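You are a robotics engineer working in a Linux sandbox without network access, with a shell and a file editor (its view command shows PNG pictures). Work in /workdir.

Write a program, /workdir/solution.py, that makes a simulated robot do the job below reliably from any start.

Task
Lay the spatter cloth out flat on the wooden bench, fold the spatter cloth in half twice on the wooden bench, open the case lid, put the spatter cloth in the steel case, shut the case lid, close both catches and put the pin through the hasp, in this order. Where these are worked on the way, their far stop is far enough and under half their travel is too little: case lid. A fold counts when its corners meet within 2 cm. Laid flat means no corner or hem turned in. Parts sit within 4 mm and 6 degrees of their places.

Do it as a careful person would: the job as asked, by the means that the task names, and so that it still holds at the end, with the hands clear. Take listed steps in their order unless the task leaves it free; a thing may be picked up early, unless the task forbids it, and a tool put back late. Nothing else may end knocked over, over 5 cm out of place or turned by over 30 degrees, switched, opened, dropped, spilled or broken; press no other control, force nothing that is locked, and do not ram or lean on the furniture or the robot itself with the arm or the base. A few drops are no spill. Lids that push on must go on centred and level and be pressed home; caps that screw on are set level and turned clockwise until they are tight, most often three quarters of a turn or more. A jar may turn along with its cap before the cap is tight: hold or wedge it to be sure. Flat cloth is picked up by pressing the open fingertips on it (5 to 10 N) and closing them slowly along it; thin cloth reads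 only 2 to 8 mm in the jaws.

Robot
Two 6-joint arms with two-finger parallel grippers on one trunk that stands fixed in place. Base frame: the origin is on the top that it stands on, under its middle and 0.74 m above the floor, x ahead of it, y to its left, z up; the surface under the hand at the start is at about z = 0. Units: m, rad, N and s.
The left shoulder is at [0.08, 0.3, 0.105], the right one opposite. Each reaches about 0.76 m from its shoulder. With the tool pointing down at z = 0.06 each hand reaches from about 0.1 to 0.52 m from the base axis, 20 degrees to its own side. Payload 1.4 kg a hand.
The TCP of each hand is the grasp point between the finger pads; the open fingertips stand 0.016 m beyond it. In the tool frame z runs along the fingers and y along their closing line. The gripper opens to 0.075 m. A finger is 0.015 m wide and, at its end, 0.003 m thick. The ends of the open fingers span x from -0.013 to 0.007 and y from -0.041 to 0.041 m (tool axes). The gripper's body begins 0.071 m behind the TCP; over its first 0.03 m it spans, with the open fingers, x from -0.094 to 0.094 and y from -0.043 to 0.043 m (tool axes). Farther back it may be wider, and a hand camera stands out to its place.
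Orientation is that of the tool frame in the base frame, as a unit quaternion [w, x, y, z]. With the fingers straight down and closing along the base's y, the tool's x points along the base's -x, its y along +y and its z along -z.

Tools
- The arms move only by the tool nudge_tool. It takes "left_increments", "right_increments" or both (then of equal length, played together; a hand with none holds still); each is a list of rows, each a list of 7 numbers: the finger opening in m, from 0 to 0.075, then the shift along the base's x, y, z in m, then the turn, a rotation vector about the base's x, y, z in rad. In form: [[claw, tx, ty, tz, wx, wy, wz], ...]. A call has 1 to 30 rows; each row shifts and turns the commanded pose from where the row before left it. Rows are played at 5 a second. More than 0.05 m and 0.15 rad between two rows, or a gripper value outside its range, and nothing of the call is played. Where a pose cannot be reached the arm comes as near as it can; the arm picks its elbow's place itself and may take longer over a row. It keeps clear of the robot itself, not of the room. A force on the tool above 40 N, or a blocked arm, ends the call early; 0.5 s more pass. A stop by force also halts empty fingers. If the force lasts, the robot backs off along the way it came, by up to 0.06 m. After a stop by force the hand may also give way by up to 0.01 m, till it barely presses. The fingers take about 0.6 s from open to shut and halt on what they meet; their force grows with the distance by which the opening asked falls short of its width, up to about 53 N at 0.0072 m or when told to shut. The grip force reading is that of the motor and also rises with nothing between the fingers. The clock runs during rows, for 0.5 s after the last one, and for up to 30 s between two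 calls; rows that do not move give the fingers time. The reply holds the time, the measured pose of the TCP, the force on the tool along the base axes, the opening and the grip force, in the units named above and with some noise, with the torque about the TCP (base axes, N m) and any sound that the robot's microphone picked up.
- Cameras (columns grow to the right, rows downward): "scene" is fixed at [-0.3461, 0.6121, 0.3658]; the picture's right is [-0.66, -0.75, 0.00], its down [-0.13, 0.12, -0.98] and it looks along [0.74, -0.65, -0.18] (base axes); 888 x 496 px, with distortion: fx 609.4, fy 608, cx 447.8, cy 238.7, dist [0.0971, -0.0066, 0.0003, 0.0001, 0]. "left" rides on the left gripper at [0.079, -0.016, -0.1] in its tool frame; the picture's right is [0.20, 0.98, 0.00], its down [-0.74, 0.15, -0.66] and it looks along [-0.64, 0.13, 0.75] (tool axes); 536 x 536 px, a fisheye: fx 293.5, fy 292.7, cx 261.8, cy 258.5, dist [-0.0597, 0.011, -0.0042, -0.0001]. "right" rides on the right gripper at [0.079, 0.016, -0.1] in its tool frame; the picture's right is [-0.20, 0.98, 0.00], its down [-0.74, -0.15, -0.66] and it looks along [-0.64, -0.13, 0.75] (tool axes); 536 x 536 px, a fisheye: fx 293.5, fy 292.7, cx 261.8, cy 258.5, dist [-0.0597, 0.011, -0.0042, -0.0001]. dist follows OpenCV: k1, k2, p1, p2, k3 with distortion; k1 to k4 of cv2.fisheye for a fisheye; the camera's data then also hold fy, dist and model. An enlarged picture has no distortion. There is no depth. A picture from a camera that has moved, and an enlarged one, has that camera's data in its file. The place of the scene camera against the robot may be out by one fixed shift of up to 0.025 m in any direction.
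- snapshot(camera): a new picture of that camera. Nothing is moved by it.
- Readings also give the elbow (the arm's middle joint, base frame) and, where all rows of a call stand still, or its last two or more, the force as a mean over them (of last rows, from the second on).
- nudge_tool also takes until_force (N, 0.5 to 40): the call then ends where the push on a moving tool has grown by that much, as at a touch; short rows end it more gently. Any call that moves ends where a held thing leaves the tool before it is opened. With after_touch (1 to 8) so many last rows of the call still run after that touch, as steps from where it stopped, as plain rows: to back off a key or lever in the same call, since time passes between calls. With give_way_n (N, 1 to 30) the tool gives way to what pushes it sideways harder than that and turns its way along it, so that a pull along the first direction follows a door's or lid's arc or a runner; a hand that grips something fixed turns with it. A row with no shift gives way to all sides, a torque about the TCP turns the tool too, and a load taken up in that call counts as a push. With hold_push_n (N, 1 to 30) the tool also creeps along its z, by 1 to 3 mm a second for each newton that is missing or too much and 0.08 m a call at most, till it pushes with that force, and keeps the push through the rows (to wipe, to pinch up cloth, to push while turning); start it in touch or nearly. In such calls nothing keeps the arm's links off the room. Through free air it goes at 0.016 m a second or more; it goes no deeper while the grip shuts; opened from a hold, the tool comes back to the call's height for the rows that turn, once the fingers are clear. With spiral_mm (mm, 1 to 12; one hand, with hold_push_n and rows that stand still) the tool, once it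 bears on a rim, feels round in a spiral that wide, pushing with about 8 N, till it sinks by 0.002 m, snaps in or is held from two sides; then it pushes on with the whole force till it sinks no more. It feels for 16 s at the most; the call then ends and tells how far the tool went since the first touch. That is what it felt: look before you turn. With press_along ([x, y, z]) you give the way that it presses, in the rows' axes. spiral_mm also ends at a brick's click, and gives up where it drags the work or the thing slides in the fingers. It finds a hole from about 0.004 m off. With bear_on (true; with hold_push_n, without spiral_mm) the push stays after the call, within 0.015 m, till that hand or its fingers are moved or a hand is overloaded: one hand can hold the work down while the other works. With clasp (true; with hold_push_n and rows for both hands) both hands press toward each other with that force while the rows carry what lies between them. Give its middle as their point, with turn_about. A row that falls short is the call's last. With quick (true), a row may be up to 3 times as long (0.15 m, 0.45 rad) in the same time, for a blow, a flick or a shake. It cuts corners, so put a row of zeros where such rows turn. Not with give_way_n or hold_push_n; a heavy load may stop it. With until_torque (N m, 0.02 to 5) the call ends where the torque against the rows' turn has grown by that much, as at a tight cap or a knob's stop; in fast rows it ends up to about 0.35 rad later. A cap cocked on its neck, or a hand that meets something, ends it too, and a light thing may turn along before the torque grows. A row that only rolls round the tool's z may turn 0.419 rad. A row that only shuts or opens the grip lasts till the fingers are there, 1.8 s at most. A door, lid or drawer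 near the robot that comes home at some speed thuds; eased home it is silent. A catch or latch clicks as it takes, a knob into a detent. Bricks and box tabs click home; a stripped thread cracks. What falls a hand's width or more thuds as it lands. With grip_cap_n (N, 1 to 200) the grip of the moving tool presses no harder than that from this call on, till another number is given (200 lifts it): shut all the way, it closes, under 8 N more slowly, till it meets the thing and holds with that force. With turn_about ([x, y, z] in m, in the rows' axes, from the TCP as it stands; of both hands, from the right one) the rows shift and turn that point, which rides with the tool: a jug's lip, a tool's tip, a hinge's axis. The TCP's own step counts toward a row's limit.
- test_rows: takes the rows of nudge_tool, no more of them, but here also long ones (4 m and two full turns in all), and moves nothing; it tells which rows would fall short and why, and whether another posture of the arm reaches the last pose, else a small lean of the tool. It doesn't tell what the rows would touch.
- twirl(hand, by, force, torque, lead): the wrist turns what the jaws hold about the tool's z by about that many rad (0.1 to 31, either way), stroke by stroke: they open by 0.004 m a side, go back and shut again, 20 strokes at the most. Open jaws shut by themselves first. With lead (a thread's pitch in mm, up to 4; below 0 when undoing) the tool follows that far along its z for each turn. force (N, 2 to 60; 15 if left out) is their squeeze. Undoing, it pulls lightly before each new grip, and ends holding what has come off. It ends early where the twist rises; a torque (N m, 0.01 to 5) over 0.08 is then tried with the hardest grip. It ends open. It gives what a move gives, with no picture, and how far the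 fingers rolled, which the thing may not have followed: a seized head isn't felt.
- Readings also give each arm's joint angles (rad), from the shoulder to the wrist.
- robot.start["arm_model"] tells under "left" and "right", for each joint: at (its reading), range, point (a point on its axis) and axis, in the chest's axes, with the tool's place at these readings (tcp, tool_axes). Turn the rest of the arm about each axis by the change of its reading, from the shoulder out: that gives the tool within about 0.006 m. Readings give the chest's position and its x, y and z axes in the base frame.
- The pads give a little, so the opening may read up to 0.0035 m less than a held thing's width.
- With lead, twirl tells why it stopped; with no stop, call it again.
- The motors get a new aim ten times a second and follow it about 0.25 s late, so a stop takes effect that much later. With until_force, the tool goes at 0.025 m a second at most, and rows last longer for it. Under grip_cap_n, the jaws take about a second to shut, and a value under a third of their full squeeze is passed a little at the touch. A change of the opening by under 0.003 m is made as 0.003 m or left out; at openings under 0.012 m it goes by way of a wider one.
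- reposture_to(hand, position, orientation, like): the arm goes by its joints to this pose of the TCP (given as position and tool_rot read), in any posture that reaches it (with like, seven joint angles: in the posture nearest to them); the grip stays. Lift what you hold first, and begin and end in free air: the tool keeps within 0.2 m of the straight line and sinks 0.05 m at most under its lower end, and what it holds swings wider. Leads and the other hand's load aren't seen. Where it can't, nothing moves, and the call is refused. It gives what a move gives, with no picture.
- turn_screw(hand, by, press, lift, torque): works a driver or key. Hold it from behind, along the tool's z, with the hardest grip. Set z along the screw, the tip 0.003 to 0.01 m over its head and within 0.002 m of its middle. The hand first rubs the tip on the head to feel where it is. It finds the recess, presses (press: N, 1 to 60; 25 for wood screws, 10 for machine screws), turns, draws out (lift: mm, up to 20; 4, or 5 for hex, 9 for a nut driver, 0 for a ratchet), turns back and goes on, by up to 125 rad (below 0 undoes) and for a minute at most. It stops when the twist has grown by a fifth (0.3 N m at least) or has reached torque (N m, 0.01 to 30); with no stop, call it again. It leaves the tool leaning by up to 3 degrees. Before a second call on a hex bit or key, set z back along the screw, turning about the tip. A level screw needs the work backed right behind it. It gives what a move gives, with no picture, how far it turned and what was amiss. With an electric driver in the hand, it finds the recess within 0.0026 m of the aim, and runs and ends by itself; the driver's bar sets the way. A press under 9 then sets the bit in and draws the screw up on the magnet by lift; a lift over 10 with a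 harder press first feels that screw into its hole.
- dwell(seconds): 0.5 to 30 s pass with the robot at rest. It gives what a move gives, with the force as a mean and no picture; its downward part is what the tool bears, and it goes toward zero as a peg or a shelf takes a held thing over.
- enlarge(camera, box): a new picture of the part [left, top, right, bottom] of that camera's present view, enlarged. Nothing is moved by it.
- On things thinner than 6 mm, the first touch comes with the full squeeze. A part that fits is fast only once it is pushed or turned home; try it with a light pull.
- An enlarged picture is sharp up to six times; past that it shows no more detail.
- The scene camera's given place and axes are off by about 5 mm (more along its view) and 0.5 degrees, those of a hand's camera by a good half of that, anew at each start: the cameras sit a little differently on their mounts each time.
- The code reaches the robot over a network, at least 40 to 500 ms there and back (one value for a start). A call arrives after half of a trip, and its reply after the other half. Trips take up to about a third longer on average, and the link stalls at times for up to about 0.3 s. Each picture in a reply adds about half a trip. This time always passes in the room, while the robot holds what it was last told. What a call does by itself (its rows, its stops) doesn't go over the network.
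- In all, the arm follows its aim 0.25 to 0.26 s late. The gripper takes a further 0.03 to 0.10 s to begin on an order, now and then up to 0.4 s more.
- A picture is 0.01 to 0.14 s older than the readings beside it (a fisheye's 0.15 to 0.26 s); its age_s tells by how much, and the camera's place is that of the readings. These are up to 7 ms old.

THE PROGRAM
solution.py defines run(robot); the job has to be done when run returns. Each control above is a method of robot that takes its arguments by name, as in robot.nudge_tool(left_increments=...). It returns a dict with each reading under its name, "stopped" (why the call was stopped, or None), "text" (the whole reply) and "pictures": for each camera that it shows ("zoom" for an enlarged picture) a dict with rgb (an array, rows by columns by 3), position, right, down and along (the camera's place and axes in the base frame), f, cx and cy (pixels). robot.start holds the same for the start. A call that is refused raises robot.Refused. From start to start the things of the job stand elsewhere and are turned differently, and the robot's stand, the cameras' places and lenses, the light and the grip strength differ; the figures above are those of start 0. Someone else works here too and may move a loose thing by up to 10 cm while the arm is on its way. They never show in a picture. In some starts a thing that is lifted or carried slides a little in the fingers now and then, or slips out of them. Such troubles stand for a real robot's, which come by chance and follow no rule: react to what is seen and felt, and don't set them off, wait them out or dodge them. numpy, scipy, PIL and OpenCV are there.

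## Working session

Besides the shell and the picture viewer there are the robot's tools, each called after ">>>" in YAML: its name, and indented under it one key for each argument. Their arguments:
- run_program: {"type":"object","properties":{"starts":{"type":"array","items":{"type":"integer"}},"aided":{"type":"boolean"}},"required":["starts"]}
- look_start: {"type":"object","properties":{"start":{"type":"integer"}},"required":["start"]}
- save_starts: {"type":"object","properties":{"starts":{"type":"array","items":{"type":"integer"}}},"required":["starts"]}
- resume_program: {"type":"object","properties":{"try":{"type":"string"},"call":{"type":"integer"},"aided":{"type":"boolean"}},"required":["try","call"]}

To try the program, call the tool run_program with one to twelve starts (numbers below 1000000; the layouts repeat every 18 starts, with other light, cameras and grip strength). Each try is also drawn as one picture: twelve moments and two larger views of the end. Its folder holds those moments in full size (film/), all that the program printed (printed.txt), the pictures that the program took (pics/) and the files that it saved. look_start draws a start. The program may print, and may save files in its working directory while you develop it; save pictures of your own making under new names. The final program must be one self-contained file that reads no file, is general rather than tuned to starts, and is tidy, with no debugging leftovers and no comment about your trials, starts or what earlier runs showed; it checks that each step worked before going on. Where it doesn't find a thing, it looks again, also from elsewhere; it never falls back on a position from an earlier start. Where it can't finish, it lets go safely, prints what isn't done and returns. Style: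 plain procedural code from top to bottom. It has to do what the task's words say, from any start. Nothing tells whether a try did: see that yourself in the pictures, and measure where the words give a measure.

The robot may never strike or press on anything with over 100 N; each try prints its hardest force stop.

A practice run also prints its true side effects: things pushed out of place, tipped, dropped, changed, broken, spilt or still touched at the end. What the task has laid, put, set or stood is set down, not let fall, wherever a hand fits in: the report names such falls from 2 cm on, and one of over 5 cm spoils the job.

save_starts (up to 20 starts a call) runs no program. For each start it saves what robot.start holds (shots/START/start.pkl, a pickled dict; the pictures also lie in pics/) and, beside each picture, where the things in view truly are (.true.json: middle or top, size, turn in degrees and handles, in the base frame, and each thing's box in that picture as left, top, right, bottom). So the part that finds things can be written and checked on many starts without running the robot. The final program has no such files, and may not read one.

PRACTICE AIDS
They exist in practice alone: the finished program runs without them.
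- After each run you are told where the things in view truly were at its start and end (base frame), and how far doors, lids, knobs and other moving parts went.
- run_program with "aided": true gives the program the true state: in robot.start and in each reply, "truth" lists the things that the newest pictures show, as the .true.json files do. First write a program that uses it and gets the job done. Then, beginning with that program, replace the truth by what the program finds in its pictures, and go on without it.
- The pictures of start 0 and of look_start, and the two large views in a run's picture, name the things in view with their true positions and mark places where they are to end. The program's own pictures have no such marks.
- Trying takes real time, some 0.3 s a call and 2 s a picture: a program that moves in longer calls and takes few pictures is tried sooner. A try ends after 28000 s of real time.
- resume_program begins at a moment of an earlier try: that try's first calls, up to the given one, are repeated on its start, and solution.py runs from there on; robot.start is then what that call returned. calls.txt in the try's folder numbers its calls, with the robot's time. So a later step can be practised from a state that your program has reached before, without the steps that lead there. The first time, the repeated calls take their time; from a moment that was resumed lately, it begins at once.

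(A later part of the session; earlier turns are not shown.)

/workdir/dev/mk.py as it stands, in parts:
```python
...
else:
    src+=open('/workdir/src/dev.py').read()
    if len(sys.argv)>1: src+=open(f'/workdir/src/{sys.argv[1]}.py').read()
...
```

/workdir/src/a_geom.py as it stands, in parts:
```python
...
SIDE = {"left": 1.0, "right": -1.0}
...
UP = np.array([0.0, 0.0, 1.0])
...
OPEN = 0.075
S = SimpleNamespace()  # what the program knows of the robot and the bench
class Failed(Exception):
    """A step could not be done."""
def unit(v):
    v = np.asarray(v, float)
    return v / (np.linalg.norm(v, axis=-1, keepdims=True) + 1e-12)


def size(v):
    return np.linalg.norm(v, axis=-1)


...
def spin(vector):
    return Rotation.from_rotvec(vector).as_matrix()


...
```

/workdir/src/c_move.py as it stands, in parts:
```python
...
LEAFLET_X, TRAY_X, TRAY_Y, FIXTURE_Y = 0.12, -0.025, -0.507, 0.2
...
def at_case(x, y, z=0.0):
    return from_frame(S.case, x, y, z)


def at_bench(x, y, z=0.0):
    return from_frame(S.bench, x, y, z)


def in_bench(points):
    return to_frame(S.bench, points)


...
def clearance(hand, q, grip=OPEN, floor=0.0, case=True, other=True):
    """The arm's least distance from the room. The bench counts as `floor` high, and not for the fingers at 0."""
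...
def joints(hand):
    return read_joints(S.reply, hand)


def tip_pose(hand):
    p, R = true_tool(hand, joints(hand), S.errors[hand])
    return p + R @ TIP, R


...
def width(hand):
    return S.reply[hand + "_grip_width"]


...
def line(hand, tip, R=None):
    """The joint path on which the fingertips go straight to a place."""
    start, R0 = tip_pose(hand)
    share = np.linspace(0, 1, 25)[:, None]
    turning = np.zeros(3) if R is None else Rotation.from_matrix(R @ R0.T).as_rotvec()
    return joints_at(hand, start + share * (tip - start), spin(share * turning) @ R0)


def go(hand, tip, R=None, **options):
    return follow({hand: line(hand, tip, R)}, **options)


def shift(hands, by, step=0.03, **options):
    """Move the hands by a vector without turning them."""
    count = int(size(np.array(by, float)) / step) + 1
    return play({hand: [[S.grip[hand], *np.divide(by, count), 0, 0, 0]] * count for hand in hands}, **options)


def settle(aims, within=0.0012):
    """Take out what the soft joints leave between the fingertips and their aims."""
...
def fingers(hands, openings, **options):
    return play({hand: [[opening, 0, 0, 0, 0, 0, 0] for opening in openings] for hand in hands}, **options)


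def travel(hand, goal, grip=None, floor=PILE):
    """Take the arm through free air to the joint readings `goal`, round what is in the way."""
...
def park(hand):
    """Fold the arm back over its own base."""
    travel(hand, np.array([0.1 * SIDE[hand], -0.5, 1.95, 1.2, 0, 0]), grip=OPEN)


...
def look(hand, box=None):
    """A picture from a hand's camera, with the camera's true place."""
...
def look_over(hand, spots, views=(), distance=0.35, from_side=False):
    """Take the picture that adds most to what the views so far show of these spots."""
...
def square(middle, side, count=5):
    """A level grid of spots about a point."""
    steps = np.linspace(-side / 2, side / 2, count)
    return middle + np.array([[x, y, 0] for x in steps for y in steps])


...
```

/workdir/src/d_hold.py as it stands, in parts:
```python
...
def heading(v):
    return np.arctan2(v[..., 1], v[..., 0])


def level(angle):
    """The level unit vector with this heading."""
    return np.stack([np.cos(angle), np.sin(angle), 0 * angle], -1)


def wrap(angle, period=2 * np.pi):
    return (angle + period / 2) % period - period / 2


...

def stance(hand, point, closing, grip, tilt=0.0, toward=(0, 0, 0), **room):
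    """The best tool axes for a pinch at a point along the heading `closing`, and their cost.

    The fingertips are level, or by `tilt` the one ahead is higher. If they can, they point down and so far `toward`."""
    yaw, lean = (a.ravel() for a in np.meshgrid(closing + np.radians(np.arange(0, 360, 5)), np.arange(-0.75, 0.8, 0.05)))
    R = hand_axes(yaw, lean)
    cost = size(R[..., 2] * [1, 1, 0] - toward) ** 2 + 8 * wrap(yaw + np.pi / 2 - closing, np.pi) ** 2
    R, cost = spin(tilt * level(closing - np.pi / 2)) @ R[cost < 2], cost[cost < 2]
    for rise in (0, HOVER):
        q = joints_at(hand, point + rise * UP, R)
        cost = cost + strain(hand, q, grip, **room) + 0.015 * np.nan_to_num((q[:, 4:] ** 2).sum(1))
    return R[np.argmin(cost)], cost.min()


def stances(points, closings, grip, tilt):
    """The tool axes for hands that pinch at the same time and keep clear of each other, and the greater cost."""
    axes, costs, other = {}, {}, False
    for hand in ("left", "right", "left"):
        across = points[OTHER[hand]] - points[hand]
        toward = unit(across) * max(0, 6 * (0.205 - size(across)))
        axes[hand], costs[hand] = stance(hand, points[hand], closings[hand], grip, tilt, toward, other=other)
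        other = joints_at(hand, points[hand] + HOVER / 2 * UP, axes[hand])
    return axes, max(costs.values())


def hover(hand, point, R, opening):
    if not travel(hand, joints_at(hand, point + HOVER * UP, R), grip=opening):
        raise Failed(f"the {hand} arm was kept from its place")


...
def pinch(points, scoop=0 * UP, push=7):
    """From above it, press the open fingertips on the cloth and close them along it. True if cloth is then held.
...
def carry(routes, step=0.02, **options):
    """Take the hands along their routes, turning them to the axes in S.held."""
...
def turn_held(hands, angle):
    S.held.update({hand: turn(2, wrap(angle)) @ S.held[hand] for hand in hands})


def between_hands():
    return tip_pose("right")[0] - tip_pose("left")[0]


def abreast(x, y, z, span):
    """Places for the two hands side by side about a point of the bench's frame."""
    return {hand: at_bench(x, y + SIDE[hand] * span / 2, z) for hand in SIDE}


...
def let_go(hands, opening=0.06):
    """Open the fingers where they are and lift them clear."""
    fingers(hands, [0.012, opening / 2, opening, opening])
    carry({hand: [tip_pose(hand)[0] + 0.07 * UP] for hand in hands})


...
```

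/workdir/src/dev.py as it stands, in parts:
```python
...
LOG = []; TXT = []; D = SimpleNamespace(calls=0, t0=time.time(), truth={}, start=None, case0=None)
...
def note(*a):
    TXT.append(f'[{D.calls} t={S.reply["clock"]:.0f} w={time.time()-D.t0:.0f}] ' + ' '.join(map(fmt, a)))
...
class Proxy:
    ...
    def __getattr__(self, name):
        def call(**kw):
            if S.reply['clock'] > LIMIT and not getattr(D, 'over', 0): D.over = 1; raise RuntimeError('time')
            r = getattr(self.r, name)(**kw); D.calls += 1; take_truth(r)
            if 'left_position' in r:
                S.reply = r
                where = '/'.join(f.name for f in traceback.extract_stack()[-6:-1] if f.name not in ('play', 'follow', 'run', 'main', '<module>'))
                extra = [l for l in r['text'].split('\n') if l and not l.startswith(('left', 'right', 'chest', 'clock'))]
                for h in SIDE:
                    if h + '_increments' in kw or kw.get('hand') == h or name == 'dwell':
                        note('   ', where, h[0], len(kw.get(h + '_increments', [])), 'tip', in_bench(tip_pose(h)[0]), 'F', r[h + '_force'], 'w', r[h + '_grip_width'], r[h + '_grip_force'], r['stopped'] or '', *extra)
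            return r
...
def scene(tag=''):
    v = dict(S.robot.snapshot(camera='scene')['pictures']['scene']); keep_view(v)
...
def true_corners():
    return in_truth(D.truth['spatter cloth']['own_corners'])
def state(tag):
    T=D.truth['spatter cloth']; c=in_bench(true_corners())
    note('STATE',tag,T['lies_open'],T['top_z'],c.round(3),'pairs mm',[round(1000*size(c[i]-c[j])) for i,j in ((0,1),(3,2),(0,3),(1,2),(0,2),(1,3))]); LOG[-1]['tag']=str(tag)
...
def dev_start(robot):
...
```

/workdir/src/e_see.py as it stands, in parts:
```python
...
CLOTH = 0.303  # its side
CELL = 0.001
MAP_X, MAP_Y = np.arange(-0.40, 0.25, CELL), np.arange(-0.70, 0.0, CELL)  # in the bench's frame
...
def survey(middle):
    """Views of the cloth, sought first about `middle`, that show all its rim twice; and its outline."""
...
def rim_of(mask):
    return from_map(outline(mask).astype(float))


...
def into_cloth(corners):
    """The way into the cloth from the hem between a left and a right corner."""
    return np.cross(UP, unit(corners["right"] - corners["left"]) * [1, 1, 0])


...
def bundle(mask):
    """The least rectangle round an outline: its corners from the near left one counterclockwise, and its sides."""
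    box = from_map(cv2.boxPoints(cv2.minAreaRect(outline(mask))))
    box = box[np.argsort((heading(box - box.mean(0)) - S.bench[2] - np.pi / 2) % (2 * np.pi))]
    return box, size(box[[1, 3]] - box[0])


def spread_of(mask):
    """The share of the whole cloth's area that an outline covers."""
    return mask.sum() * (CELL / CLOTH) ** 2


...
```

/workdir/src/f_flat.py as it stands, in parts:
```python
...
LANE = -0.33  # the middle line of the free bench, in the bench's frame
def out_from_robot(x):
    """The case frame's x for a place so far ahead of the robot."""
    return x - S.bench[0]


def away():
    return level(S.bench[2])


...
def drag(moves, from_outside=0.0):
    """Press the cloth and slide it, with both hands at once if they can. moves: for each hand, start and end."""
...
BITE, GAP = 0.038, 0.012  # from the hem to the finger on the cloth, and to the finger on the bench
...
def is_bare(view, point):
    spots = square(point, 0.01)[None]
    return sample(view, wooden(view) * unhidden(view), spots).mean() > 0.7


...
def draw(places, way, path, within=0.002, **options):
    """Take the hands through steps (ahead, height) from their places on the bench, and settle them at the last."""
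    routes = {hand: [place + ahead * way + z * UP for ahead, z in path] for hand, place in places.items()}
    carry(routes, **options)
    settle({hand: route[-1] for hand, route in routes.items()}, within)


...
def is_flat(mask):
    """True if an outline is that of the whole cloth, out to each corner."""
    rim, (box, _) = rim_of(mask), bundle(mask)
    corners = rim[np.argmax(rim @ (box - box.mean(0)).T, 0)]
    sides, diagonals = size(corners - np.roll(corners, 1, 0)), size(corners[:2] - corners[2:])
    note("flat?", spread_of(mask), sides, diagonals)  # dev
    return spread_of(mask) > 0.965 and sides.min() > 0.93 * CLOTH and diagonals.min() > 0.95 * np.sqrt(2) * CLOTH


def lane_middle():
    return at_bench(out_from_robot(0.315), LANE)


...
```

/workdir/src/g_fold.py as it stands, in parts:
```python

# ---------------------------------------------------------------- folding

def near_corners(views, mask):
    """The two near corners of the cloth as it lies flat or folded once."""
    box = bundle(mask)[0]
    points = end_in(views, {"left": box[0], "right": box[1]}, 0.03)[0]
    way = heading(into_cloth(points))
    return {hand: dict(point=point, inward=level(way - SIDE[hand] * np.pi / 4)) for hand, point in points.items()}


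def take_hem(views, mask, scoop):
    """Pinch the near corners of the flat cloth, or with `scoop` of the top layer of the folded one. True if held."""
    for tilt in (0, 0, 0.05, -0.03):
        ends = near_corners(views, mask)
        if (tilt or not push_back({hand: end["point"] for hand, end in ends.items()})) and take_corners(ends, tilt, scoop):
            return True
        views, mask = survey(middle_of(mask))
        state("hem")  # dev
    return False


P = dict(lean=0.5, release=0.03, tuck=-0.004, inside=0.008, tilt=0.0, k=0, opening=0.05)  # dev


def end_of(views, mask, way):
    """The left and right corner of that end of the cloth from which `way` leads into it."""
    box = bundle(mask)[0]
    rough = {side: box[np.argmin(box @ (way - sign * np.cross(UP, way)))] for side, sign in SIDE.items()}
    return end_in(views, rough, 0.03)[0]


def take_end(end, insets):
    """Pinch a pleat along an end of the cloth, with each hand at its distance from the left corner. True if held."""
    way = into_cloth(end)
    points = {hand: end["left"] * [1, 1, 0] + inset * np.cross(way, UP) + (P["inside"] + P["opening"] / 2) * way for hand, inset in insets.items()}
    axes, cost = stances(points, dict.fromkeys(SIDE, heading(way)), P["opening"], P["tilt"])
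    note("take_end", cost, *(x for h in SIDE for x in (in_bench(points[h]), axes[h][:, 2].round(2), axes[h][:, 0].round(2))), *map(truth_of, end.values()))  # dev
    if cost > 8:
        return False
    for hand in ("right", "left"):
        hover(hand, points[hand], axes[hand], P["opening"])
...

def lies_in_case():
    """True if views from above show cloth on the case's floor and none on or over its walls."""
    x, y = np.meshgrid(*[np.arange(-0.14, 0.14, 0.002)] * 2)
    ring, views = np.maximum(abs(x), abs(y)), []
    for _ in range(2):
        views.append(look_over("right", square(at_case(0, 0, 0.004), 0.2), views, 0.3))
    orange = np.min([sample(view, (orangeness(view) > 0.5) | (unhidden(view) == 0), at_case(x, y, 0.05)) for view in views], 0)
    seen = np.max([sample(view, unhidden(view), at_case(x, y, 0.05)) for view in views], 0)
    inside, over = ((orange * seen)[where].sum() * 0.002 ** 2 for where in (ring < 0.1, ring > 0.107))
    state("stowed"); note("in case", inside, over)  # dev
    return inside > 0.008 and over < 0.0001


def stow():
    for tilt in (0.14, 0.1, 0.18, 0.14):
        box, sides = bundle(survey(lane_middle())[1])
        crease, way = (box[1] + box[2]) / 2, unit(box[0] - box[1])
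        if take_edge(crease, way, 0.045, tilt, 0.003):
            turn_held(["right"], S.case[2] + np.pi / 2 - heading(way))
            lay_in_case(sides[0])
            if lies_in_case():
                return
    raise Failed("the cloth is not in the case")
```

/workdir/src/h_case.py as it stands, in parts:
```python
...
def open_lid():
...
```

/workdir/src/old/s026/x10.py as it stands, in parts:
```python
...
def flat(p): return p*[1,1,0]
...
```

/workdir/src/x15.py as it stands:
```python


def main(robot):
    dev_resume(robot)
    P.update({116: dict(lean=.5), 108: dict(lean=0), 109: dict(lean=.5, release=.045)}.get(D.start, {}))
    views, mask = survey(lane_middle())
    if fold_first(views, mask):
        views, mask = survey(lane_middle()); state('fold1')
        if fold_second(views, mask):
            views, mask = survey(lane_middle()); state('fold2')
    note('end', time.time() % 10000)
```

View /workdir/dev/a.png

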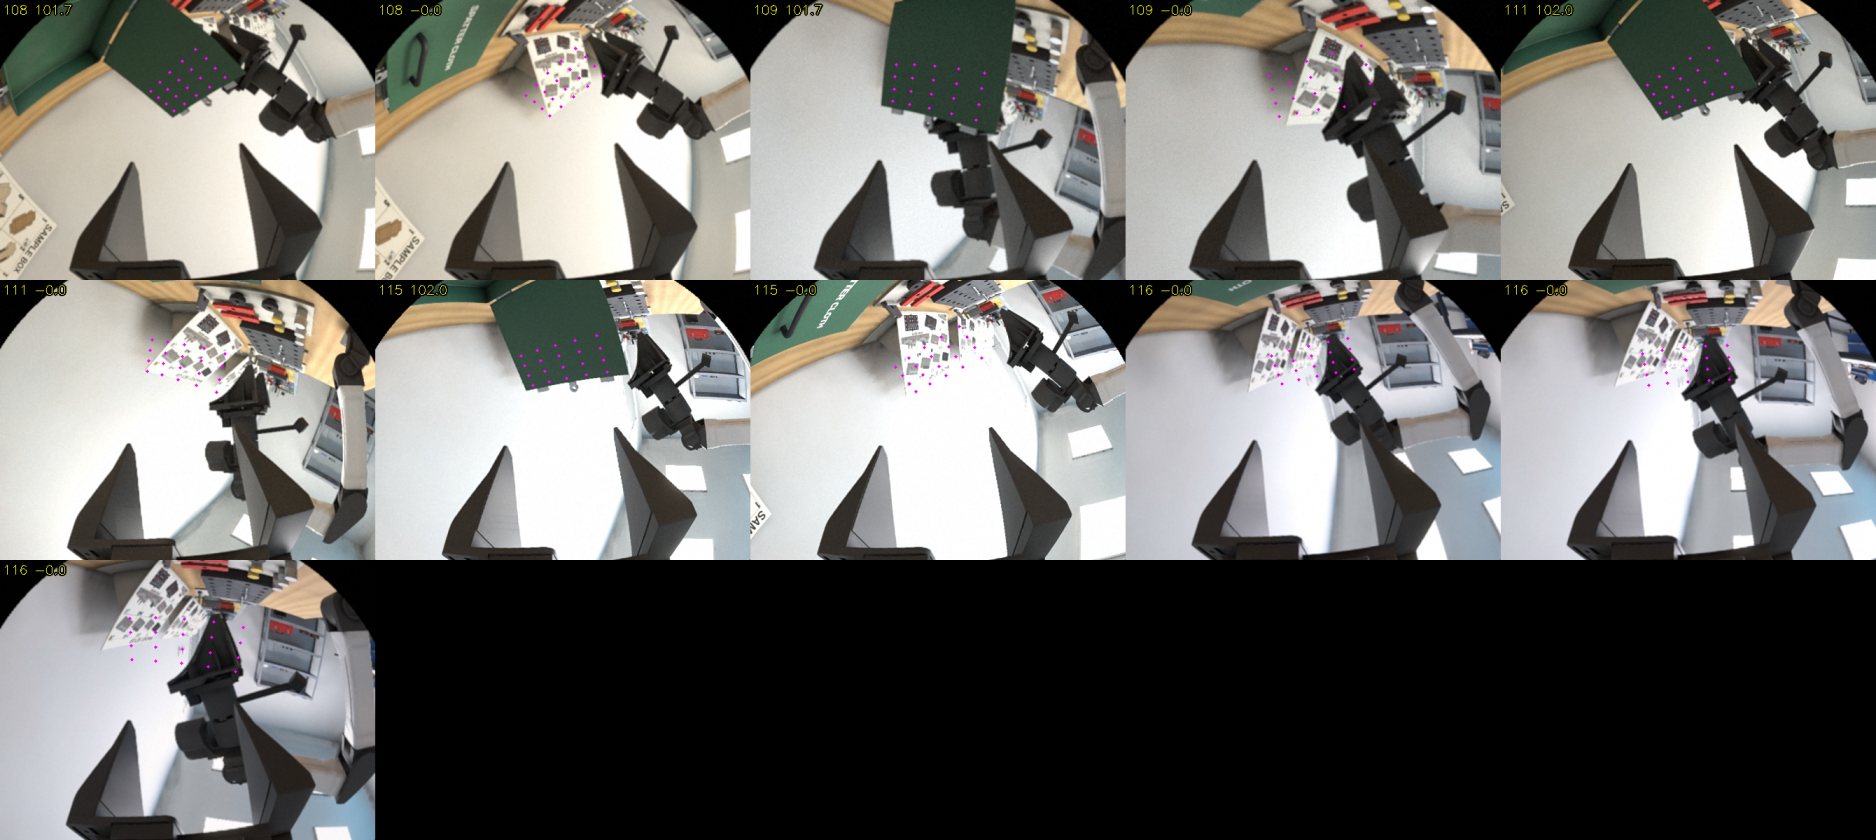

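```bash
cd /workdir && grep -E "^\[(28[0-8]) " runs/028_start116/log.txt | cut -c1-210; grep -E "^\[(29[7-9]|30[0-2]) " runs/028_start109/log.txt | cut -c1-200 | grep -v view
```

```text
[280 t=474 w=991]   view 79 left run/open_lid/swing_lid [[-0.066,-0.201,0.001],[-0.046,-0.191,0.001],[-0.048,-0.212,0.022],[-0.057,-0.239,0.019]] 0.25 0.051
[281 t=479 w=996]     open_lid/swing_lid l 20 tip [0.0248,0.1354,0.2271] F [-0.2,-1.2,0.6] w 0.0099 16.9 
[282 t=482 w=1000]     open_lid/swing_lid l 10 tip [0.0253,0.1793,0.216] F [2.4,-4.1,-0.4] w 0.0099 17.2 
[282 t=482 w=1000] lid True [-0.0006,-0.0051,0.0025] 102
[283 t=482 w=1001]   view 80 None run/open_lid/swing_lid [[-0.066,-0.201,0.001],[-0.046,-0.191,0.001],[-0.048,-0.212,0.022],[-0.057,-0.239,0.019]] 0.25 0.051
[284 t=483 w=1002]     open_lid/swing_lid/fingers l 3 tip [0.0252,0.1836,0.2121] F [-0.1,-0.1,-0.2] w 0.0298 0.1 
[285 t=484 w=1003]     open_lid/swing_lid/shift l 3 tip [-0.0072,0.2079,0.2263] F [0.4,-1.8,-2.5] w 0.0298 0.2 
[286 t=490 w=1009]     lid_is_up/park/travel l 22 tip [-0.0505,0.1788,0.178] F [0.5,0.0,0.7] w 0.075 0.1 
[287 t=493 w=1012]     lid_is_up/look_over/travel r 13 tip [-0.0259,-0.1388,0.2736] F [-0.8,0.3,-0.9] w 0.075 0.1  heard: thud
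[288 t=493 w=1013]   view 81 right open_lid/lid_is_up/look_over [[-0.066,-0.201,0.001],[-0.046,-0.191,0.001],[-0.048,-0.212,0.022],[-0.057,-0.239,0.019]] 0.25 0.051
[288 t=493 w=1013] lid up? 0 -0
[297 t=616 w=1210]     open_lid/swing_lid l 10 tip [0.0245,0.1738,0.2173] F [-1.3,-0.2,2.6] w 0.0099 22 
[297 t=616 w=1210] lid True [-0.0011,-0.0043,0.0047] 101.1
[299 t=618 w=1213]     open_lid/swing_lid/fingers l 3 tip [0.0265,0.1789,0.2086] F [-0.2,-0.4,0.0] w 0.0297 0 
[300 t=620 w=1214]     open_lid/swing_lid/shift l 3 tip [-0.0002,0.2066,0.2279] F [-0.2,-1.3,-1.6] w 0.0297 0 
[301 t=627 w=1220]     lid_is_up/park/travel l 29 tip [-0.0491,0.2294,0.1824] F [0.2,1.6,1.7] w 0.0746 0.1 
[302 t=630 w=1225]     lid_is_up/look_over/travel r 13 tip [-0.1112,0.0013,0.2917] F [-0.3,-1.9,-2.7] w 0.0749 0 
```

```bash
cd /workdir && mkdir -p src/old/s032 && cp src/*.py src/old/s032/ && rm src/x15.py src/x16.py && python3 - <<'EOF'
import re
p='src/c_move.py'; s=open(p).read()
s=s.replace('''    """Fold the arm back over its own base."""
    travel(hand, np.array([0.1 * SIDE[hand], -0.5, 1.95, 1.2, 0, 0]), grip=OPEN)
''','''    """Fold the arm back over its own base, turned aside as far as it must be to keep off the open lid."""
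    q = np.array([[post * SIDE[hand], -0.5, 1.95, 1.2, 0, 0] for post in (0.1, 0.4, 0.7, 1.0)])
    travel(hand, q[np.argmax(np.minimum(clearance(hand, q, other=False), 0.03))], grip=OPEN)
''')
open(p,'w').write(s)
p='src/d_hold.py'; s=open(p).read()
s=s.replace('''def stance(hand, point, closing, grip, tilt=0.0, toward=(0, 0, 0), **room):
    """The best tool axes for a pinch at a point along the heading `closing`, and their cost.

    The fingertips are level, or by `tilt` the one ahead is higher. If they can, they point down and so far `toward`."""''','''def stance(hand, point, closing, grip, tilt=0.0, toward=(0, 0, 0), camera=(0, 0, 0), **room):
    """The best tool axes for a pinch at a point along the heading `closing`, and their cost.

    The fingertips are level, or by `tilt` the one ahead is higher. If they can, they point down and so far `toward`,
    and the hand's camera stands out to the side `camera`."""''')
s=s.replace('''8 * wrap(yaw + np.pi / 2 - closing, np.pi) ** 2
''','''8 * wrap(yaw + np.pi / 2 - closing, np.pi) ** 2
    cost += size(np.array(camera)) * (R[..., 0] @ camera < 0)
''')
s=s.replace('''def stances(points, closings, grip, tilt):''','''def stances(points, closings, grip, tilt, cameras_out=0):''')
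s=s.replace('''closings[hand], grip, tilt, toward, other=other)''','''closings[hand], grip, tilt, toward, -cameras_out * unit(across), other=other)''')
open(p,'w').write(s)
p='src/f_flat.py'; s=open(p).read()
s=s.replace('''    rim, (box, _) = rim_of(mask), bundle(mask)
    corners = rim[np.argmax(rim @ (box - box.mean(0)).T, 0)]
    sides,''','''    corners = outer_corners(mask)
    sides,''')
s=s.replace("spread_of(mask) > 0.965 and sides.min() > 0.93 * CLOTH and diagonals.min() > 0.95 *","spread_of(mask) > 0.955 and sides.min() > 0.925 * CLOTH and diagonals.min() > 0.945 *")
open(p,'w').write(s)
p='src/e_see.py'; s=open(p).read()
s=s.replace('''def spread_of(mask):''','''def outer_corners(mask):
    """The points of an outline that reach farthest toward the corners of its rectangle, in the same order."""
    rim, (box, _) = rim_of(mask), bundle(mask)
    sides = unit(box - np.roll(box, 1, 0))
    return rim[np.argmax(rim @ (sides - np.roll(sides, -1, 0)).T, 0)] * [1, 1, 0]


def spread_of(mask):''')
open(p,'w').write(s)
p='src/dev.py'; s=open(p).read()
s=s.replace("'F', r[h + '_force'], 'w'","'F', r[h + '_force'], 'M', r[h + '_moment'], 'w'")
open(p,'w').write(s)
g=open('src/g_fold.py').read()
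stow=g[g.index('def lies_in_case'):g.index('def stow()')]
open('src/g_fold.py','w').write('''

# ---------------------------------------------------------------- folding

# A fold is pinched up as a ridge along the middle line. Hung from it and drawn along, both halves come down as one.
GATHER = 0.055  # the opening from which a ridge is pinched up
TENT = 0.07  # at this height of the ridge the cloth is taut, and its ends still lie on the bench
P = dict(out=1.0, zip=1, upright=0)  # dev


def drape(places, way, length, ends, lean):
    """Hang the held cloth over these places, draw it along `way` as it sinks so that all layers trail, and let go."""
    draw(places, way, [(0, length + 0.02)], 0.003, step=0.015)
    look("right"); note("hang", in_bench(true_corners()))  # dev
    draw(places, way, [(0.02, length + 0.004), (0.05, length - 0.012), (0.085, length - 0.038)], 0.01, step=0.012)
    look("right")  # dev
    S.held.update({hand: spin(lean * np.cross(UP, way)) @ S.held[hand] for hand in places})
    draw(places, way, ends, 0.003, step=0.012)
    look("right"); note("release", *(tip_pose(h)[1][:, 2] for h in places))  # dev
    fingers(places, [0.012, 0.022, 0.022, 0.022])
    look("right")  # dev
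    carry({hand: [tip_pose(hand)[0] + lean * ahead * way + z * UP for ahead, z in ((0.04, 0.03), (0.05, 0.08))]
           for hand in places}, 0.012)


def drop_ridge(hands, way):
    """Lay a ridge down to one side and let go of it."""
    carry({hand: [tip_pose(hand)[0] * [1, 1, 0] + ahead * way + z * UP for ahead, z in ((0.03, 0.055), (0.05, 0.02))]
           for hand in hands}, 0.012)
    let_go(hands, 0.04)


def tent_miss(hands, way):
    """How far apart the corners would come down if the cloth were folded along the ridge that is held."""
    return 0


def raise_middle(mask):
    """Pinch up a ridge across the flat cloth, a hand at each end of it. Returns the way across it, or None."""
    corners = outer_corners(mask)
    ends = {"left": corners[[0, 3]].mean(0), "right": corners[[1, 2]].mean(0)}
    way = into_cloth(ends)
    inward = {hand: SIDE[hand] * np.cross(way, UP) for hand in SIDE}
    points = {hand: ends[hand] + 0.016 * inward[hand] + 0.002 * way for hand in SIDE}
    x, y, _ = in_bench(points["right"])
    if x < TRAY_X + 0.04:
        points["right"] += max(TRAY_Y + 0.02 - y, 0) * inward["right"]
    axes, cost = stances(points, dict.fromkeys(SIDE, heading(way)), GATHER, 0, P["out"])
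    note("ridge1", cost, *(x for h in SIDE for x in (axes[h][:, 0], axes[h][:, 2])))  # dev
    for hand in ("right", "left"):
        points[hand] += 0.012 * inward[hand] * (axes[hand][:, 0] @ inward[hand] > 0)
        hover(hand, points[hand], axes[hand], GATHER)
    if not pinch(points):
        let_go(SIDE)
        return None
    draw({hand: points[hand] - 0.0015 * inward[hand] for hand in SIDE}, way, [(0, TENT)], 0.003, step=0.012)
    return way


def fold_first(mask):
    """Fold the flat cloth into a strip that lies across the lane, its crease toward the robot. True if it was laid."""
    way = raise_middle(mask)
    if way is None:
        return False
    if tent_miss(SIDE, way) > 0.014:
        drop_ridge(SIDE, way)
        return False
    length, span = (CLOTH - GATHER) / 2 + 0.006, size(between_hands())
    carry({hand: [tip_pose(hand)[0] * [1, 1, 0] + (length + 0.025) * UP] for hand in SIDE}, 0.015)
    turn_held(SIDE, S.bench[2] - heading(way))
    places = abreast(min(out_from_robot(0.445), 0.105), LANE, 0, span)
    drape(places, -away(), length, [(0.135, length - 0.08), (0.175, 0.03), (0.19, 0.016)], 0.6)
    return True


def close_on(point, R, opening, z):
    """Come down over a ridge and close the right hand on it, clear of what lies flat."""
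    go("right", point + 0.04 * UP, R, grip=opening)
    go("right", point + (z + 0.003) * UP)
    settle({"right": point + z * UP})
    look("right")  # dev
    fingers(["right"], [*np.arange(0, opening - 0.003, 0.005)[::-1], 0, 0])
    S.held["right"] = tip_pose("right")[1]
    look("right"); note("closed", width("right"))  # dev


def raise_strip_middle(mask):
    """Pinch up a ridge at the strip's open side, where both layers come, and work along it toward the crease."""
    corners = outer_corners(mask)
    crease, way = corners[:2].mean(0), unit(corners[1] - corners[0])
    across = np.cross(UP, way)
    rim = rim_of(mask) - crease
    breadth = (rim[abs(rim @ way) < 0.01] @ across).max()
    points = [crease + 0.004 * way + share * breadth * across for share in (0.95, 0.77, 0.6, 0.44, 0.28)]
    note("strip", size(corners[1] - corners[0]), breadth, (true_corners().mean(0) - crease) @ way)  # dev
    hover("right", points[0], stance("right", points[0], heading(way), OPEN)[0], OPEN)
    if not pinch({"right": points[0]}):
        let_go(["right"])
        return None
    go("right", points[0] + 0.008 * UP)
    for point in points[2::2] if not P["zip"] else ():  # dev
        fingers(["right"], [.012, .025, .04, .04]); shift(["right"], .035 * UP)  # dev
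        close_on(point, stance("right", point + .006 * UP, heading(way), .045, toward=-.48 * across)[0], .045, .0075)  # dev
    for point in points[1:]:
        if not P["zip"]: break  # dev
        R = stance("right", point + 0.006 * UP, heading(way), 0.03, toward=-0.48 * across)[0]
        fingers(["right"], [0.012, 0.028])
        go("right", point + 0.0085 * UP, R, step=0.012)
        settle({"right": point + 0.0075 * UP}, 0.0015)
        look("right")  # dev
        fingers(["right"], [0.02, 0.012, 0.006, 0, 0])
        S.held["right"] = tip_pose("right")[1]
        look("right"); note("closed", width("right"), R[:, 2])  # dev
    draw({"right": points[-1]}, way, [(0, TENT)], 0.003, step=0.012)
    return way


def pull_straight():
    """Draw the two ends of the strip's crease apart."""
    corners = outer_corners(survey(lane_middle())[1])
    state("dropped")  # dev
    way = unit(corners[1] - corners[0])
    slack = max(CLOTH - size(corners[1] - corners[0]), 0) / 2 + 0.004
    starts = {hand: corner + 0.02 * (np.cross(UP, way) + SIDE[hand] * way) for hand, corner in zip(SIDE, corners)}
    drag({hand: (start, start - SIDE[hand] * slack * way) for hand, start in starts.items()})


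def fold_second(mask):
    """Fold the strip into a packet, its new crease to the right. True if it was laid."""
    way = raise_strip_middle(mask)
    if way is None or not holds("right") or tent_miss(["right"], way) > 0.016:
        if way is not None:
            drop_ridge(["right"], way)
        pull_straight()
        return False
    length, right = 0.135, np.cross(away(), UP)
    carry({"right": [tip_pose("right")[0] * [1, 1, 0] + (length + 0.025) * UP]}, 0.012)
    turn_held(["right"], heading(right) - heading(way))
    drape({"right": at_bench(out_from_robot(0.315), -0.22)}, right, length,
          [(0.135, length - 0.08), (0.175, 0.03), (0.245, 0.008 if P["upright"] else 0.016)], 0 if P["upright"] else 0.6)
    S.crease = tip_pose("right")[0] * [1, 1, 0]  # dev
    return True


def is_folded(mask, length):
    """True if an outline is that of the cloth folded evenly to half its breadth and to this length."""
    sides = bundle(mask)[1]
    note("folded?", sides, mask.sum() * CELL ** 2 / sides.prod())  # dev
    even = mask.sum() * CELL ** 2 > 0.87 * sides.prod()
    return even and abs(sides[0] - length - 0.003) < 0.022 and abs(sides[1] - CLOTH / 2 - 0.005) < 0.02


def fold_twice():
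    """Lay the cloth flat and fold it twice, anew from where it is not as it should be."""
    for _ in range(8):
        if not fold_first(lay_flat()[1]):
            continue
        mask = survey(lane_middle())[1]
        state("fold1")  # dev
        for _ in range(4):
            if not is_folded(mask, CLOTH):
                break
            laid = fold_second(mask)
            mask = survey(lane_middle())[1]
            state("fold2" if laid else "fold1")  # dev
        if is_folded(mask, CLOTH / 2):
            return
    raise Failed("the folds are not even")


# ---------------------------------------------------------------- putting the cloth in the case

def take_edge(edge, way, bite, tilt, rise=0.0):
    """Pinch all layers at a point of an edge with the right hand. True if cloth is then held."""
    point = edge * [1, 1, 0] + (bite - GAP) / 2 * way + rise * UP
    R, cost = stance("right", point, heading(way), bite + GAP, tilt)
    note("take_edge", cost, R[:, 2])  # dev
    if cost > 6:
        return False
    hover("right", point, R, bite + GAP)
    if is_bare(look("right"), edge + 0.02 * way):
        return False
    if not pinch({"right": point}):
        let_go(["right"])
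    return holds("right") and S.grip["right"] == 0


def lay_in_case(length, aside):
    """Carry the packet, held by its crease, over the open case and lay it on the floor from the hinge on."""
    way, places = level(S.case[2] - np.pi / 2), {"right": at_case(aside, 0.092, 0.004)}
    carry({"right": [tip_pose("right")[0] * [1, 1, 0] + (length + 0.09) * UP]}, step=0.015)
    draw(places, way, [(0.15, length + 0.09), (0.05, length + 0.08), (0.005, length + 0.045)], 0.01, step=0.015)
    scene()  # dev
    drape(places, way, length, [(0.122, length - 0.08), (0.145, 0.032), (0.155, 0.018)], 0.35)


'''+stow+'''def stow():
    for tilt in (0.14, 0.1, 0.18, 0.14):
        box, sides = bundle(survey(lane_middle())[1])
        state("packet")  # dev
        crease, way = (box[1] + box[2]) / 2, unit(box[0] - box[1])
        if P["upright"]:  # dev
            P["upright"] = 0; p = S.crease; R = stance("right", p, heading(way), .04)[0]; hover("right", p, R, .04); close_on(p, R, .04, .004); note("light", in_bench(p - crease + at_bench(0, 0)))  # dev
            if holds("right"):  # dev
                turn_held(["right"], S.case[2] + np.pi / 2 - heading(way)); lay_in_case(.138, (p - crease) @ away())  # dev
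                if lies_in_case(): return  # dev
            let_go(["right"]); continue  # dev
        if take_edge(crease, way, 0.045, tilt, 0.003):
            turn_held(["right"], S.case[2] + np.pi / 2 - heading(way))
            lay_in_case(0.125, 0)
            if lies_in_case():
                return
    raise Failed("the cloth is not in the case")
''')
EOF
cat > src/x18.py <<'EOF'


LIMIT = 800
def tent_miss(hands, way):
    for h in hands: look(h); LOG[-1]['tag'] = f'tent{len(hands)}'; LOG[-1]['tips'] = {k: tip_pose(k)[0] for k in hands}; LOG[-1]['way'] = way
    c = true_corners(); tips = [tip_pose(h)[0] for h in hands]; mid = np.mean(tips, 0)
    n = way if len(hands) == 1 else into_cloth(dict(zip(hands, tips))); t = np.cross(UP, n)
    u = np.c_[(c - mid) @ n, (c - mid) @ t, c[:, 2]]; k = np.argsort(u[:, 0]); a, b = u[k[:2]], u[k[2:]]
    if len(hands) == 2:
        a, b = a[np.argsort(a[:, 1])], b[np.argsort(b[:, 1])]; d = b * [1, 1, 0] + a * [1, -1, 0]; miss = size(d).max()
    else:
        d = b.mean(0) * [1, 1, 0] + a.mean(0) * [1, -1, 0]; miss = abs(d[0]) / 2 + .03 * (width('right') > .005)
    D.tents[len(hands)] += 1
    note('TENT', len(hands), miss, 1000 * d, 1000 * u, [width(h) for h in hands])
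    if len(hands) == 1:
        try: look_over('left', square(mid * [1, 1, 0] + .03 * away(), .2), distance=.3); park('left')
        except Failed: pass
    return miss * .7 if D.tents[len(hands)] < 3 else 0
def is_folded(mask, length):
    sides = bundle(mask)[1]; note("folded?", sides, mask.sum() * CELL ** 2 / sides.prod())
    return abs(sides[0] - length) < .04 and sides[1] < .2
_flat = lay_flat
def lay_flat():
    if getattr(D, 'strip', 0): raise RuntimeError('no unfold')
    return _flat()
_first = fold_first
def fold_first(mask):
    D.strip = _first(mask); return D.strip
def lies_in_case():
    look_over("right", square(at_case(0, 0, 0.004), 0.2), (), 0.3); look("right"); state('stowed'); return True
def main(robot):
    global LIMIT
    dev_start(robot); LIMIT = 520; D.tents = {1: 0, 2: 0}
    n = {108: 0, 112: 1, 115: 2, 116: 3, 118: 4, 0: 5, 4: 6, 7: 7, 10: 8, 8: 9, 12: 10}.get(D.start, 11)
    P.update(out=(1.0, 1.0, 0.0)[n % 3], zip=n % 2, upright=n // 2 % 2); note('KIND', P)
    fold_twice(); LIMIT = 800
    open_lid(); stow()
EOF
cat > /tmp/s6.py <<'EOF'
def holds(h): return True
def fakemask(x0,x1,y0,y1):
    m=np.zeros((len(MAP_X),len(MAP_Y)),np.uint8); m[np.ix_((MAP_X>x0)&(MAP_X<x1),(MAP_Y>y0)&(MAP_Y<y1))]=1; return m
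def tent_miss(*a): return 0
x1=min(out_from_robot(.45),.11)
print(_first(fakemask(x1-.3,x1,-.483,-.18))); park('left')
x0=min(out_from_robot(.445),.105)-.21
fold_second(fakemask(x0,x0+.15,-.483,-.18))
S.lid_open=True; park('left'); note('park',joints('left'),clearance('left',joints('left')))
take_edge(at_bench(out_from_robot(.35),-.48),level(np.pi/2),.045,.14,.003); lay_in_case(.125,0)
EOF
python3 dev/mk.py x18 21 28 && python3 /tmp/g.py /tmp/s6.py 0 7 17 2>&1 | cut -c1-140
```

```text
True
0 sim 127 cpu 21
 ridge1 0.08158 [0.0,0.9888,-0.1494] [-0.0,-0.1494,-0.9888] [-0.0,-0.9988,0.05] [-0.0,-0.05,-0.9988]
 carry left room 0.1918 clear 0.02332 jump 0.04719 z [0.05,-0.22,-0.97] y [1.0,-0.04,0.06]
 carry right room 0.3437 clear 0.02835 jump 0.04401 z [-0.06,-0.06,-1.0] y [-1.0,-0.01,0.06]
 carry left room 0.1468 clear 0.03377 jump 0.04501 z [0.25,-0.3,-0.92] y [0.96,-0.02,0.27]
 carry right room 0.1435 clear 0.03377 jump 0.06511 z [0.09,-0.07,-0.99] y [-1.0,-0.01,-0.09]
 carry left room 0.141 clear 0.04824 jump 0.08666 z [0.49,-0.32,-0.81] y [0.86,0.04,0.51]
 carry right room 0.1435 clear 0.04824 jump 0.1265 z [0.11,-0.07,-0.99] y [-0.99,-0.01,-0.11]
 hang [[-0.12,-0.2,0.001],[0.05,-0.25,0.001],[0.0,-0.39,0.001],[-0.12,-0.47,0.001]]
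 carry left room 0.148 clear 0.04588 jump 0.04024 z [0.19,-0.25,-0.95] y [0.98,-0.03,0.2]
 carry right room 0.1492 clear 0.04588 jump 0.03935 z [-0.1,-0.06,-0.99] y [-1.0,-0.0,0.1]
 carry left room 0.1513 clear 0.01923 jump 0.1285 z [0.54,-0.2,-0.82] y [0.83,-0.01,0.55]
 carry right room 0.1964 clear 0.01923 jump 0.1077 z [0.46,-0.06,-0.89] y [-0.89,0.0,-0.46]
 release [0.5454,-0.1483,-0.825] [0.5262,-0.053,-0.8487]
 carry left room 0.5574 clear 0.01904 jump 0.03666 z [0.56,-0.21,-0.8] y [0.82,-0.01,0.57]
 carry right room 0.1456 clear 0.01677 jump 0.06256 z [0.44,-0.06,-0.9] y [-0.9,0.01,-0.44]
 strip 0.302 0.149 -0.0045
 closed 0.012 [-0.0998,0.0,-0.995]
 closed 0.012 [-0.1494,0.0,-0.9888]
 closed 0.012 [-0.1987,0.0,-0.9801]
 closed 0.012 [-0.1987,0.0,-0.9801]
 carry right room 0.1518 clear 0.04266 jump 0.04706 z [-0.26,-0.02,-0.97] y [-0.01,1.0,-0.02]
 carry right room 0.1281 clear 0.0596 jump 0.07757 z [0.09,0.19,-0.98] y [0.01,0.98,0.19]
 carry right room 0.1281 clear 0.06246 jump 0.07522 z [-0.06,0.34,-0.94] y [0.03,0.94,0.34]
 hang [[-0.12,-0.2,0.001],[0.05,-0.25,0.001],[0.0,-0.39,0.001],[-0.12,-0.47,0.001]]
 carry right room 0.1338 clear 0.08446 jump 0.03056 z [-0.15,0.11,-0.98] y [0.01,0.99,0.11]
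 carry right room 0.1383 clear 0.0166 jump 0.05627 z [-0.24,0.45,-0.86] y [0.01,0.89,0.46]
 release [-0.1687,0.4399,-0.8821]
 carry right room 0.1339 clear 0.0166 jump 0.04059 z [-0.03,0.23,-0.97] y [0.0,0.97,0.23]
 park [0.7,-0.5,1.95,1.2,-0.0,-0.0] 0.05306
 take_edge 0.1623 [-0.0995,0.1302,-0.9865]
 carry right room 0.1302 clear 0.05839 jump 0.1138 z [0.35,0.12,-0.93] y [0.02,0.99,0.14]
 carry right room 0.1324 clear 0.02996 jump 0.2398 z [-0.09,0.75,-0.65] y [0.1,0.66,0.74]
 carry right room 0.1459 clear 0.021 jump 0.01972 z [-0.12,0.74,-0.66] y [0.06,0.67,0.74]
 hang [[-0.12,-0.2,0.001],[0.05,-0.25,0.001],[0.0,-0.39,0.001],[-0.12,-0.47,0.001]]
 carry right room 0.1459 clear 0.021 jump 0.0338 z [-0.23,0.55,-0.81] y [0.03,0.83,0.55]
 carry right room 0.1426 clear 0.01277 jump 0.08465 z [-0.15,0.18,-0.97] y [-0.19,0.96,0.2]
 release [-0.0977,0.225,-0.9694]
 carry right room 0.1433 clear 0.01277 jump 0.184 z [-0.27,0.73,-0.63] y [0.03,0.66,0.75]
True
7 sim 128 cpu 22
 ridge1 1.576 [-0.1631,0.9251,-0.3429] [0.0595,-0.3377,-0.9394] [-0.0,-0.9988,0.05] [-0.0,-0.05,-0.9988]
 carry left room 0.2915 clear 0.01855 jump 0.04895 z [0.07,-0.32,-0.94] y [0.99,0.16,0.02]
 carry right room 0.1944 clear 0.03764 jump 0.0443 z [0.04,-0.06,-1.0] y [-1.0,-0.03,-0.04]
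 carry left room 0.1495 clear 0.04186 jump 0.06203 z [0.2,-0.41,-0.89] y [0.98,0.17,0.14]
 carry right room 0.1489 clear 0.06056 jump 0.06884 z [0.1,-0.07,-0.99] y [-0.99,-0.03,-0.1]
 carry left room 0.1376 clear 0.0706 jump 0.09275 z [0.47,-0.44,-0.76] y [0.88,0.16,0.45]
 carry right room 0.1489 clear 0.094 jump 0.1274 z [0.15,-0.05,-0.99] y [-0.99,-0.04,-0.14]
 hang [[-0.12,-0.2,0.001],[0.05,-0.25,0.001],[0.0,-0.39,0.001],[-0.12,-0.47,0.001]]
 carry left room 0.1486 clear 0.0453 jump 0.04303 z [0.21,-0.36,-0.91] y [0.98,0.16,0.16]
 carry right room 0.1658 clear 0.07246 jump 0.04561 z [-0.0,-0.05,-1.0] y [-1.0,-0.03,0.0]
 carry left room 0.1543 clear 0.02546 jump 0.1278 z [0.55,-0.31,-0.78] y [0.83,0.14,0.53]
 carry right room 0.1447 clear 0.03804 jump 0.09896 z [0.49,-0.13,-0.86] y [-0.87,0.03,-0.5]
 release [0.5662,-0.3365,-0.7525] [0.4717,-0.1198,-0.8736]
 carry left room 0.7584 clear 0.03342 jump 0.03618 z [0.57,-0.32,-0.76] y [0.82,0.15,0.56]
 carry right room 0.1412 clear 0.02418 jump 0.05218 z [0.49,-0.19,-0.85] y [-0.86,0.04,-0.51]
 strip 0.302 0.149 -0.0045
 closed 0.002 [-0.1987,0.0,-0.9801]
 closed 0.002 [-0.2474,0.0,-0.9689]
 closed 0.002 [-0.2955,0.0,-0.9553]
 closed 0.002 [-0.3429,0.0,-0.9394]
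 carry right room 0.1446 clear 0.03183 jump 0.04631 z [-0.29,0.01,-0.96] y [-0.02,1.0,0.02]
 carry right room 0.1243 clear 0.04997 jump 0.09102 z [0.14,0.05,-0.99] y [-0.02,1.0,0.05]
 carry right room 0.1243 clear 0.05348 jump 0.07344 z [-0.01,0.34,-0.94] y [-0.02,0.94,0.34]
 hang [[-0.12,-0.2,0.001],[0.05,-0.25,0.001],[0.0,-0.39,0.001],[-0.12,-0.47,0.001]]
 carry right room 0.1319 clear 0.07111 jump 0.04289 z [-0.15,0.11,-0.98] y [-0.03,0.99,0.11]
 carry right room 0.1346 clear 0.01616 jump 0.05537 z [-0.25,0.32,-0.91] y [-0.07,0.94,0.35]
 release [-0.2672,0.3308,-0.9051]
 carry right room 0.1333 clear 0.01616 jump 0.03822 z [-0.07,0.07,-0.99] y [-0.07,0.99,0.07]
 park [0.1,-0.5,1.95,1.2,-0.0,-0.0] 0.03173
 take_edge 1.477 [-0.1867,0.0695,-0.98]
 carry right room 0.1288 clear 0.05911 jump 0.1017 z [0.29,-0.19,-0.94] y [-0.05,0.98,-0.21]
 carry right room 0.1288 clear 0.0292 jump 0.2686 z [-0.15,0.85,-0.51] y [-0.01,0.52,0.85]
 carry right room 0.1466 clear 0.02126 jump 0.01566 z [-0.18,0.84,-0.52] y [0.02,0.53,0.85]
 hang [[-0.12,-0.2,0.001],[0.05,-0.25,0.001],[0.0,-0.39,0.001],[-0.12,-0.47,0.001]]
 carry right room 0.1457 clear 0.02126 jump 0.03708 z [-0.25,0.7,-0.67] y [-0.01,0.69,0.72]
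 carry right room 0.1395 clear 0.01239 jump 0.101 z [-0.12,0.26,-0.96] y [-0.27,0.92,0.29]
 release [-0.1355,0.2401,-0.9612]
 carry right room 0.1429 clear 0.01254 jump 0.2054 z [-0.25,0.75,-0.61] y [-0.06,0.62,0.78]
True
17 sim 130 cpu 24
 ridge1 0.06646 [0.0,0.9988,-0.05] [-0.0,-0.05,-0.9988] [-0.0,-0.995,-0.0998] [0.0,0.0998,-0.995]
 carry left room 0.346 clear 0.01899 jump 0.04147 z [0.04,-0.11,-0.99] y [1.0,0.02,0.04]
 carry right room 0.4032 clear 0.01899 jump 0.04647 z [0.04,0.11,-0.99] y [-1.0,-0.05,-0.04]
 carry left room 0.1429 clear 0.02406 jump 0.0729 z [0.16,-0.17,-0.97] y [0.99,0.03,0.15]
 carry right room 0.1521 clear 0.02406 jump 0.06879 z [0.14,0.12,-0.98] y [-0.99,-0.04,-0.15]
 carry left room 0.1451 clear 0.0372 jump 0.08964 z [0.32,-0.16,-0.93] y [0.95,0.03,0.32]
 carry right room 0.1521 clear 0.0372 jump 0.135 z [0.14,0.11,-0.98] y [-0.99,-0.05,-0.15]
 hang [[-0.12,-0.2,0.001],[0.05,-0.25,0.001],[0.0,-0.39,0.001],[-0.12,-0.47,0.001]]
 carry left room 0.1494 clear 0.03091 jump 0.02708 z [0.04,-0.1,-0.99] y [1.0,0.02,0.04]
 carry right room 0.1695 clear 0.03091 jump 0.04219 z [-0.0,0.11,-0.99] y [-1.0,-0.05,-0.0]
 carry left room 0.1551 clear 0.01852 jump 0.106 z [0.55,-0.11,-0.83] y [0.83,0.06,0.55]
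 carry right room 0.2036 clear 0.01852 jump 0.09654 z [0.47,0.16,-0.87] y [-0.87,-0.04,-0.49]
 release [0.5505,-0.0481,-0.8335] [0.46,0.1364,-0.8774]
 carry left room 0.4968 clear 0.01767 jump 0.04618 z [0.52,-0.11,-0.85] y [0.86,0.06,0.51]
 carry right room 0.1444 clear 0.01623 jump 0.05591 z [0.4,0.15,-0.9] y [-0.91,-0.03,-0.41]
 strip 0.302 0.149 -0.0045
 closed 0.002 [-0.1494,0.0,-0.9888]
 closed 0.002 [-0.2474,0.0,-0.9689]
 closed 0.002 [-0.2955,0.0,-0.9553]
 closed 0.002 [-0.3429,0.0,-0.9394]
 carry right room 0.1505 clear 0.03702 jump 0.0454 z [-0.32,0.04,-0.95] y [-0.05,1.0,0.06]
 carry right room 0.1299 clear 0.07447 jump 0.08206 z [-0.1,0.39,-0.92] y [-0.03,0.92,0.39]
 carry right room 0.1299 clear 0.09182 jump 0.1018 z [-0.19,0.46,-0.87] y [-0.02,0.88,0.47]
 hang [[-0.12,-0.2,0.001],[0.05,-0.25,0.001],[0.0,-0.39,0.001],[-0.12,-0.47,0.001]]
 carry right room 0.1397 clear 0.05408 jump 0.02512 z [-0.23,0.25,-0.94] y [-0.03,0.96,0.26]
 carry right room 0.1405 clear 0.01614 jump 0.05566 z [-0.15,0.42,-0.89] y [-0.08,0.9,0.44]
 release [-0.163,0.4212,-0.8922]
 carry right room 0.1346 clear 0.01614 jump 0.06049 z [-0.1,0.38,-0.92] y [-0.07,0.92,0.39]
 park [1.0,-0.5,1.95,1.2,-0.0,-0.0] 0.01992
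 take_edge 0.0006674 [0.0,0.1395,-0.9902]
 carry right room 0.1287 clear 0.05269 jump 0.1605 z [0.32,0.43,-0.84] y [-0.07,0.9,0.44]
 carry right room 0.1287 clear 0.0333 jump 0.2623 z [-0.19,0.88,-0.44] y [-0.02,0.44,0.9]
 carry right room 0.1403 clear 0.02168 jump 0.01321 z [-0.21,0.87,-0.45] y [0.02,0.47,0.88]
 hang [[-0.12,-0.2,0.001],[0.05,-0.25,0.001],[0.0,-0.39,0.001],[-0.12,-0.47,0.001]]
 carry right room 0.1459 clear 0.02168 jump 0.04521 z [-0.3,0.68,-0.67] y [-0.03,0.69,0.72]
 carry right room 0.1458 clear 0.0121 jump 0.1011 z [-0.14,0.31,-0.94] y [-0.29,0.9,0.34]
 release [-0.1466,0.2832,-0.9478]
 carry right room 0.1458 clear 0.0121 jump 0.1519 z [-0.39,0.7,-0.6] y [-0.08,0.62,0.78]
```

```bash
cd /workdir && sed -i 's/for post in (0.1, 0.4, 0.7, 1.0)/for post in (0.1, 0.4, 0.7, 1.0, 1.3)/' src/c_move.py && python3 dev/mk.py x18 21 28
```

```text
(no output)
```

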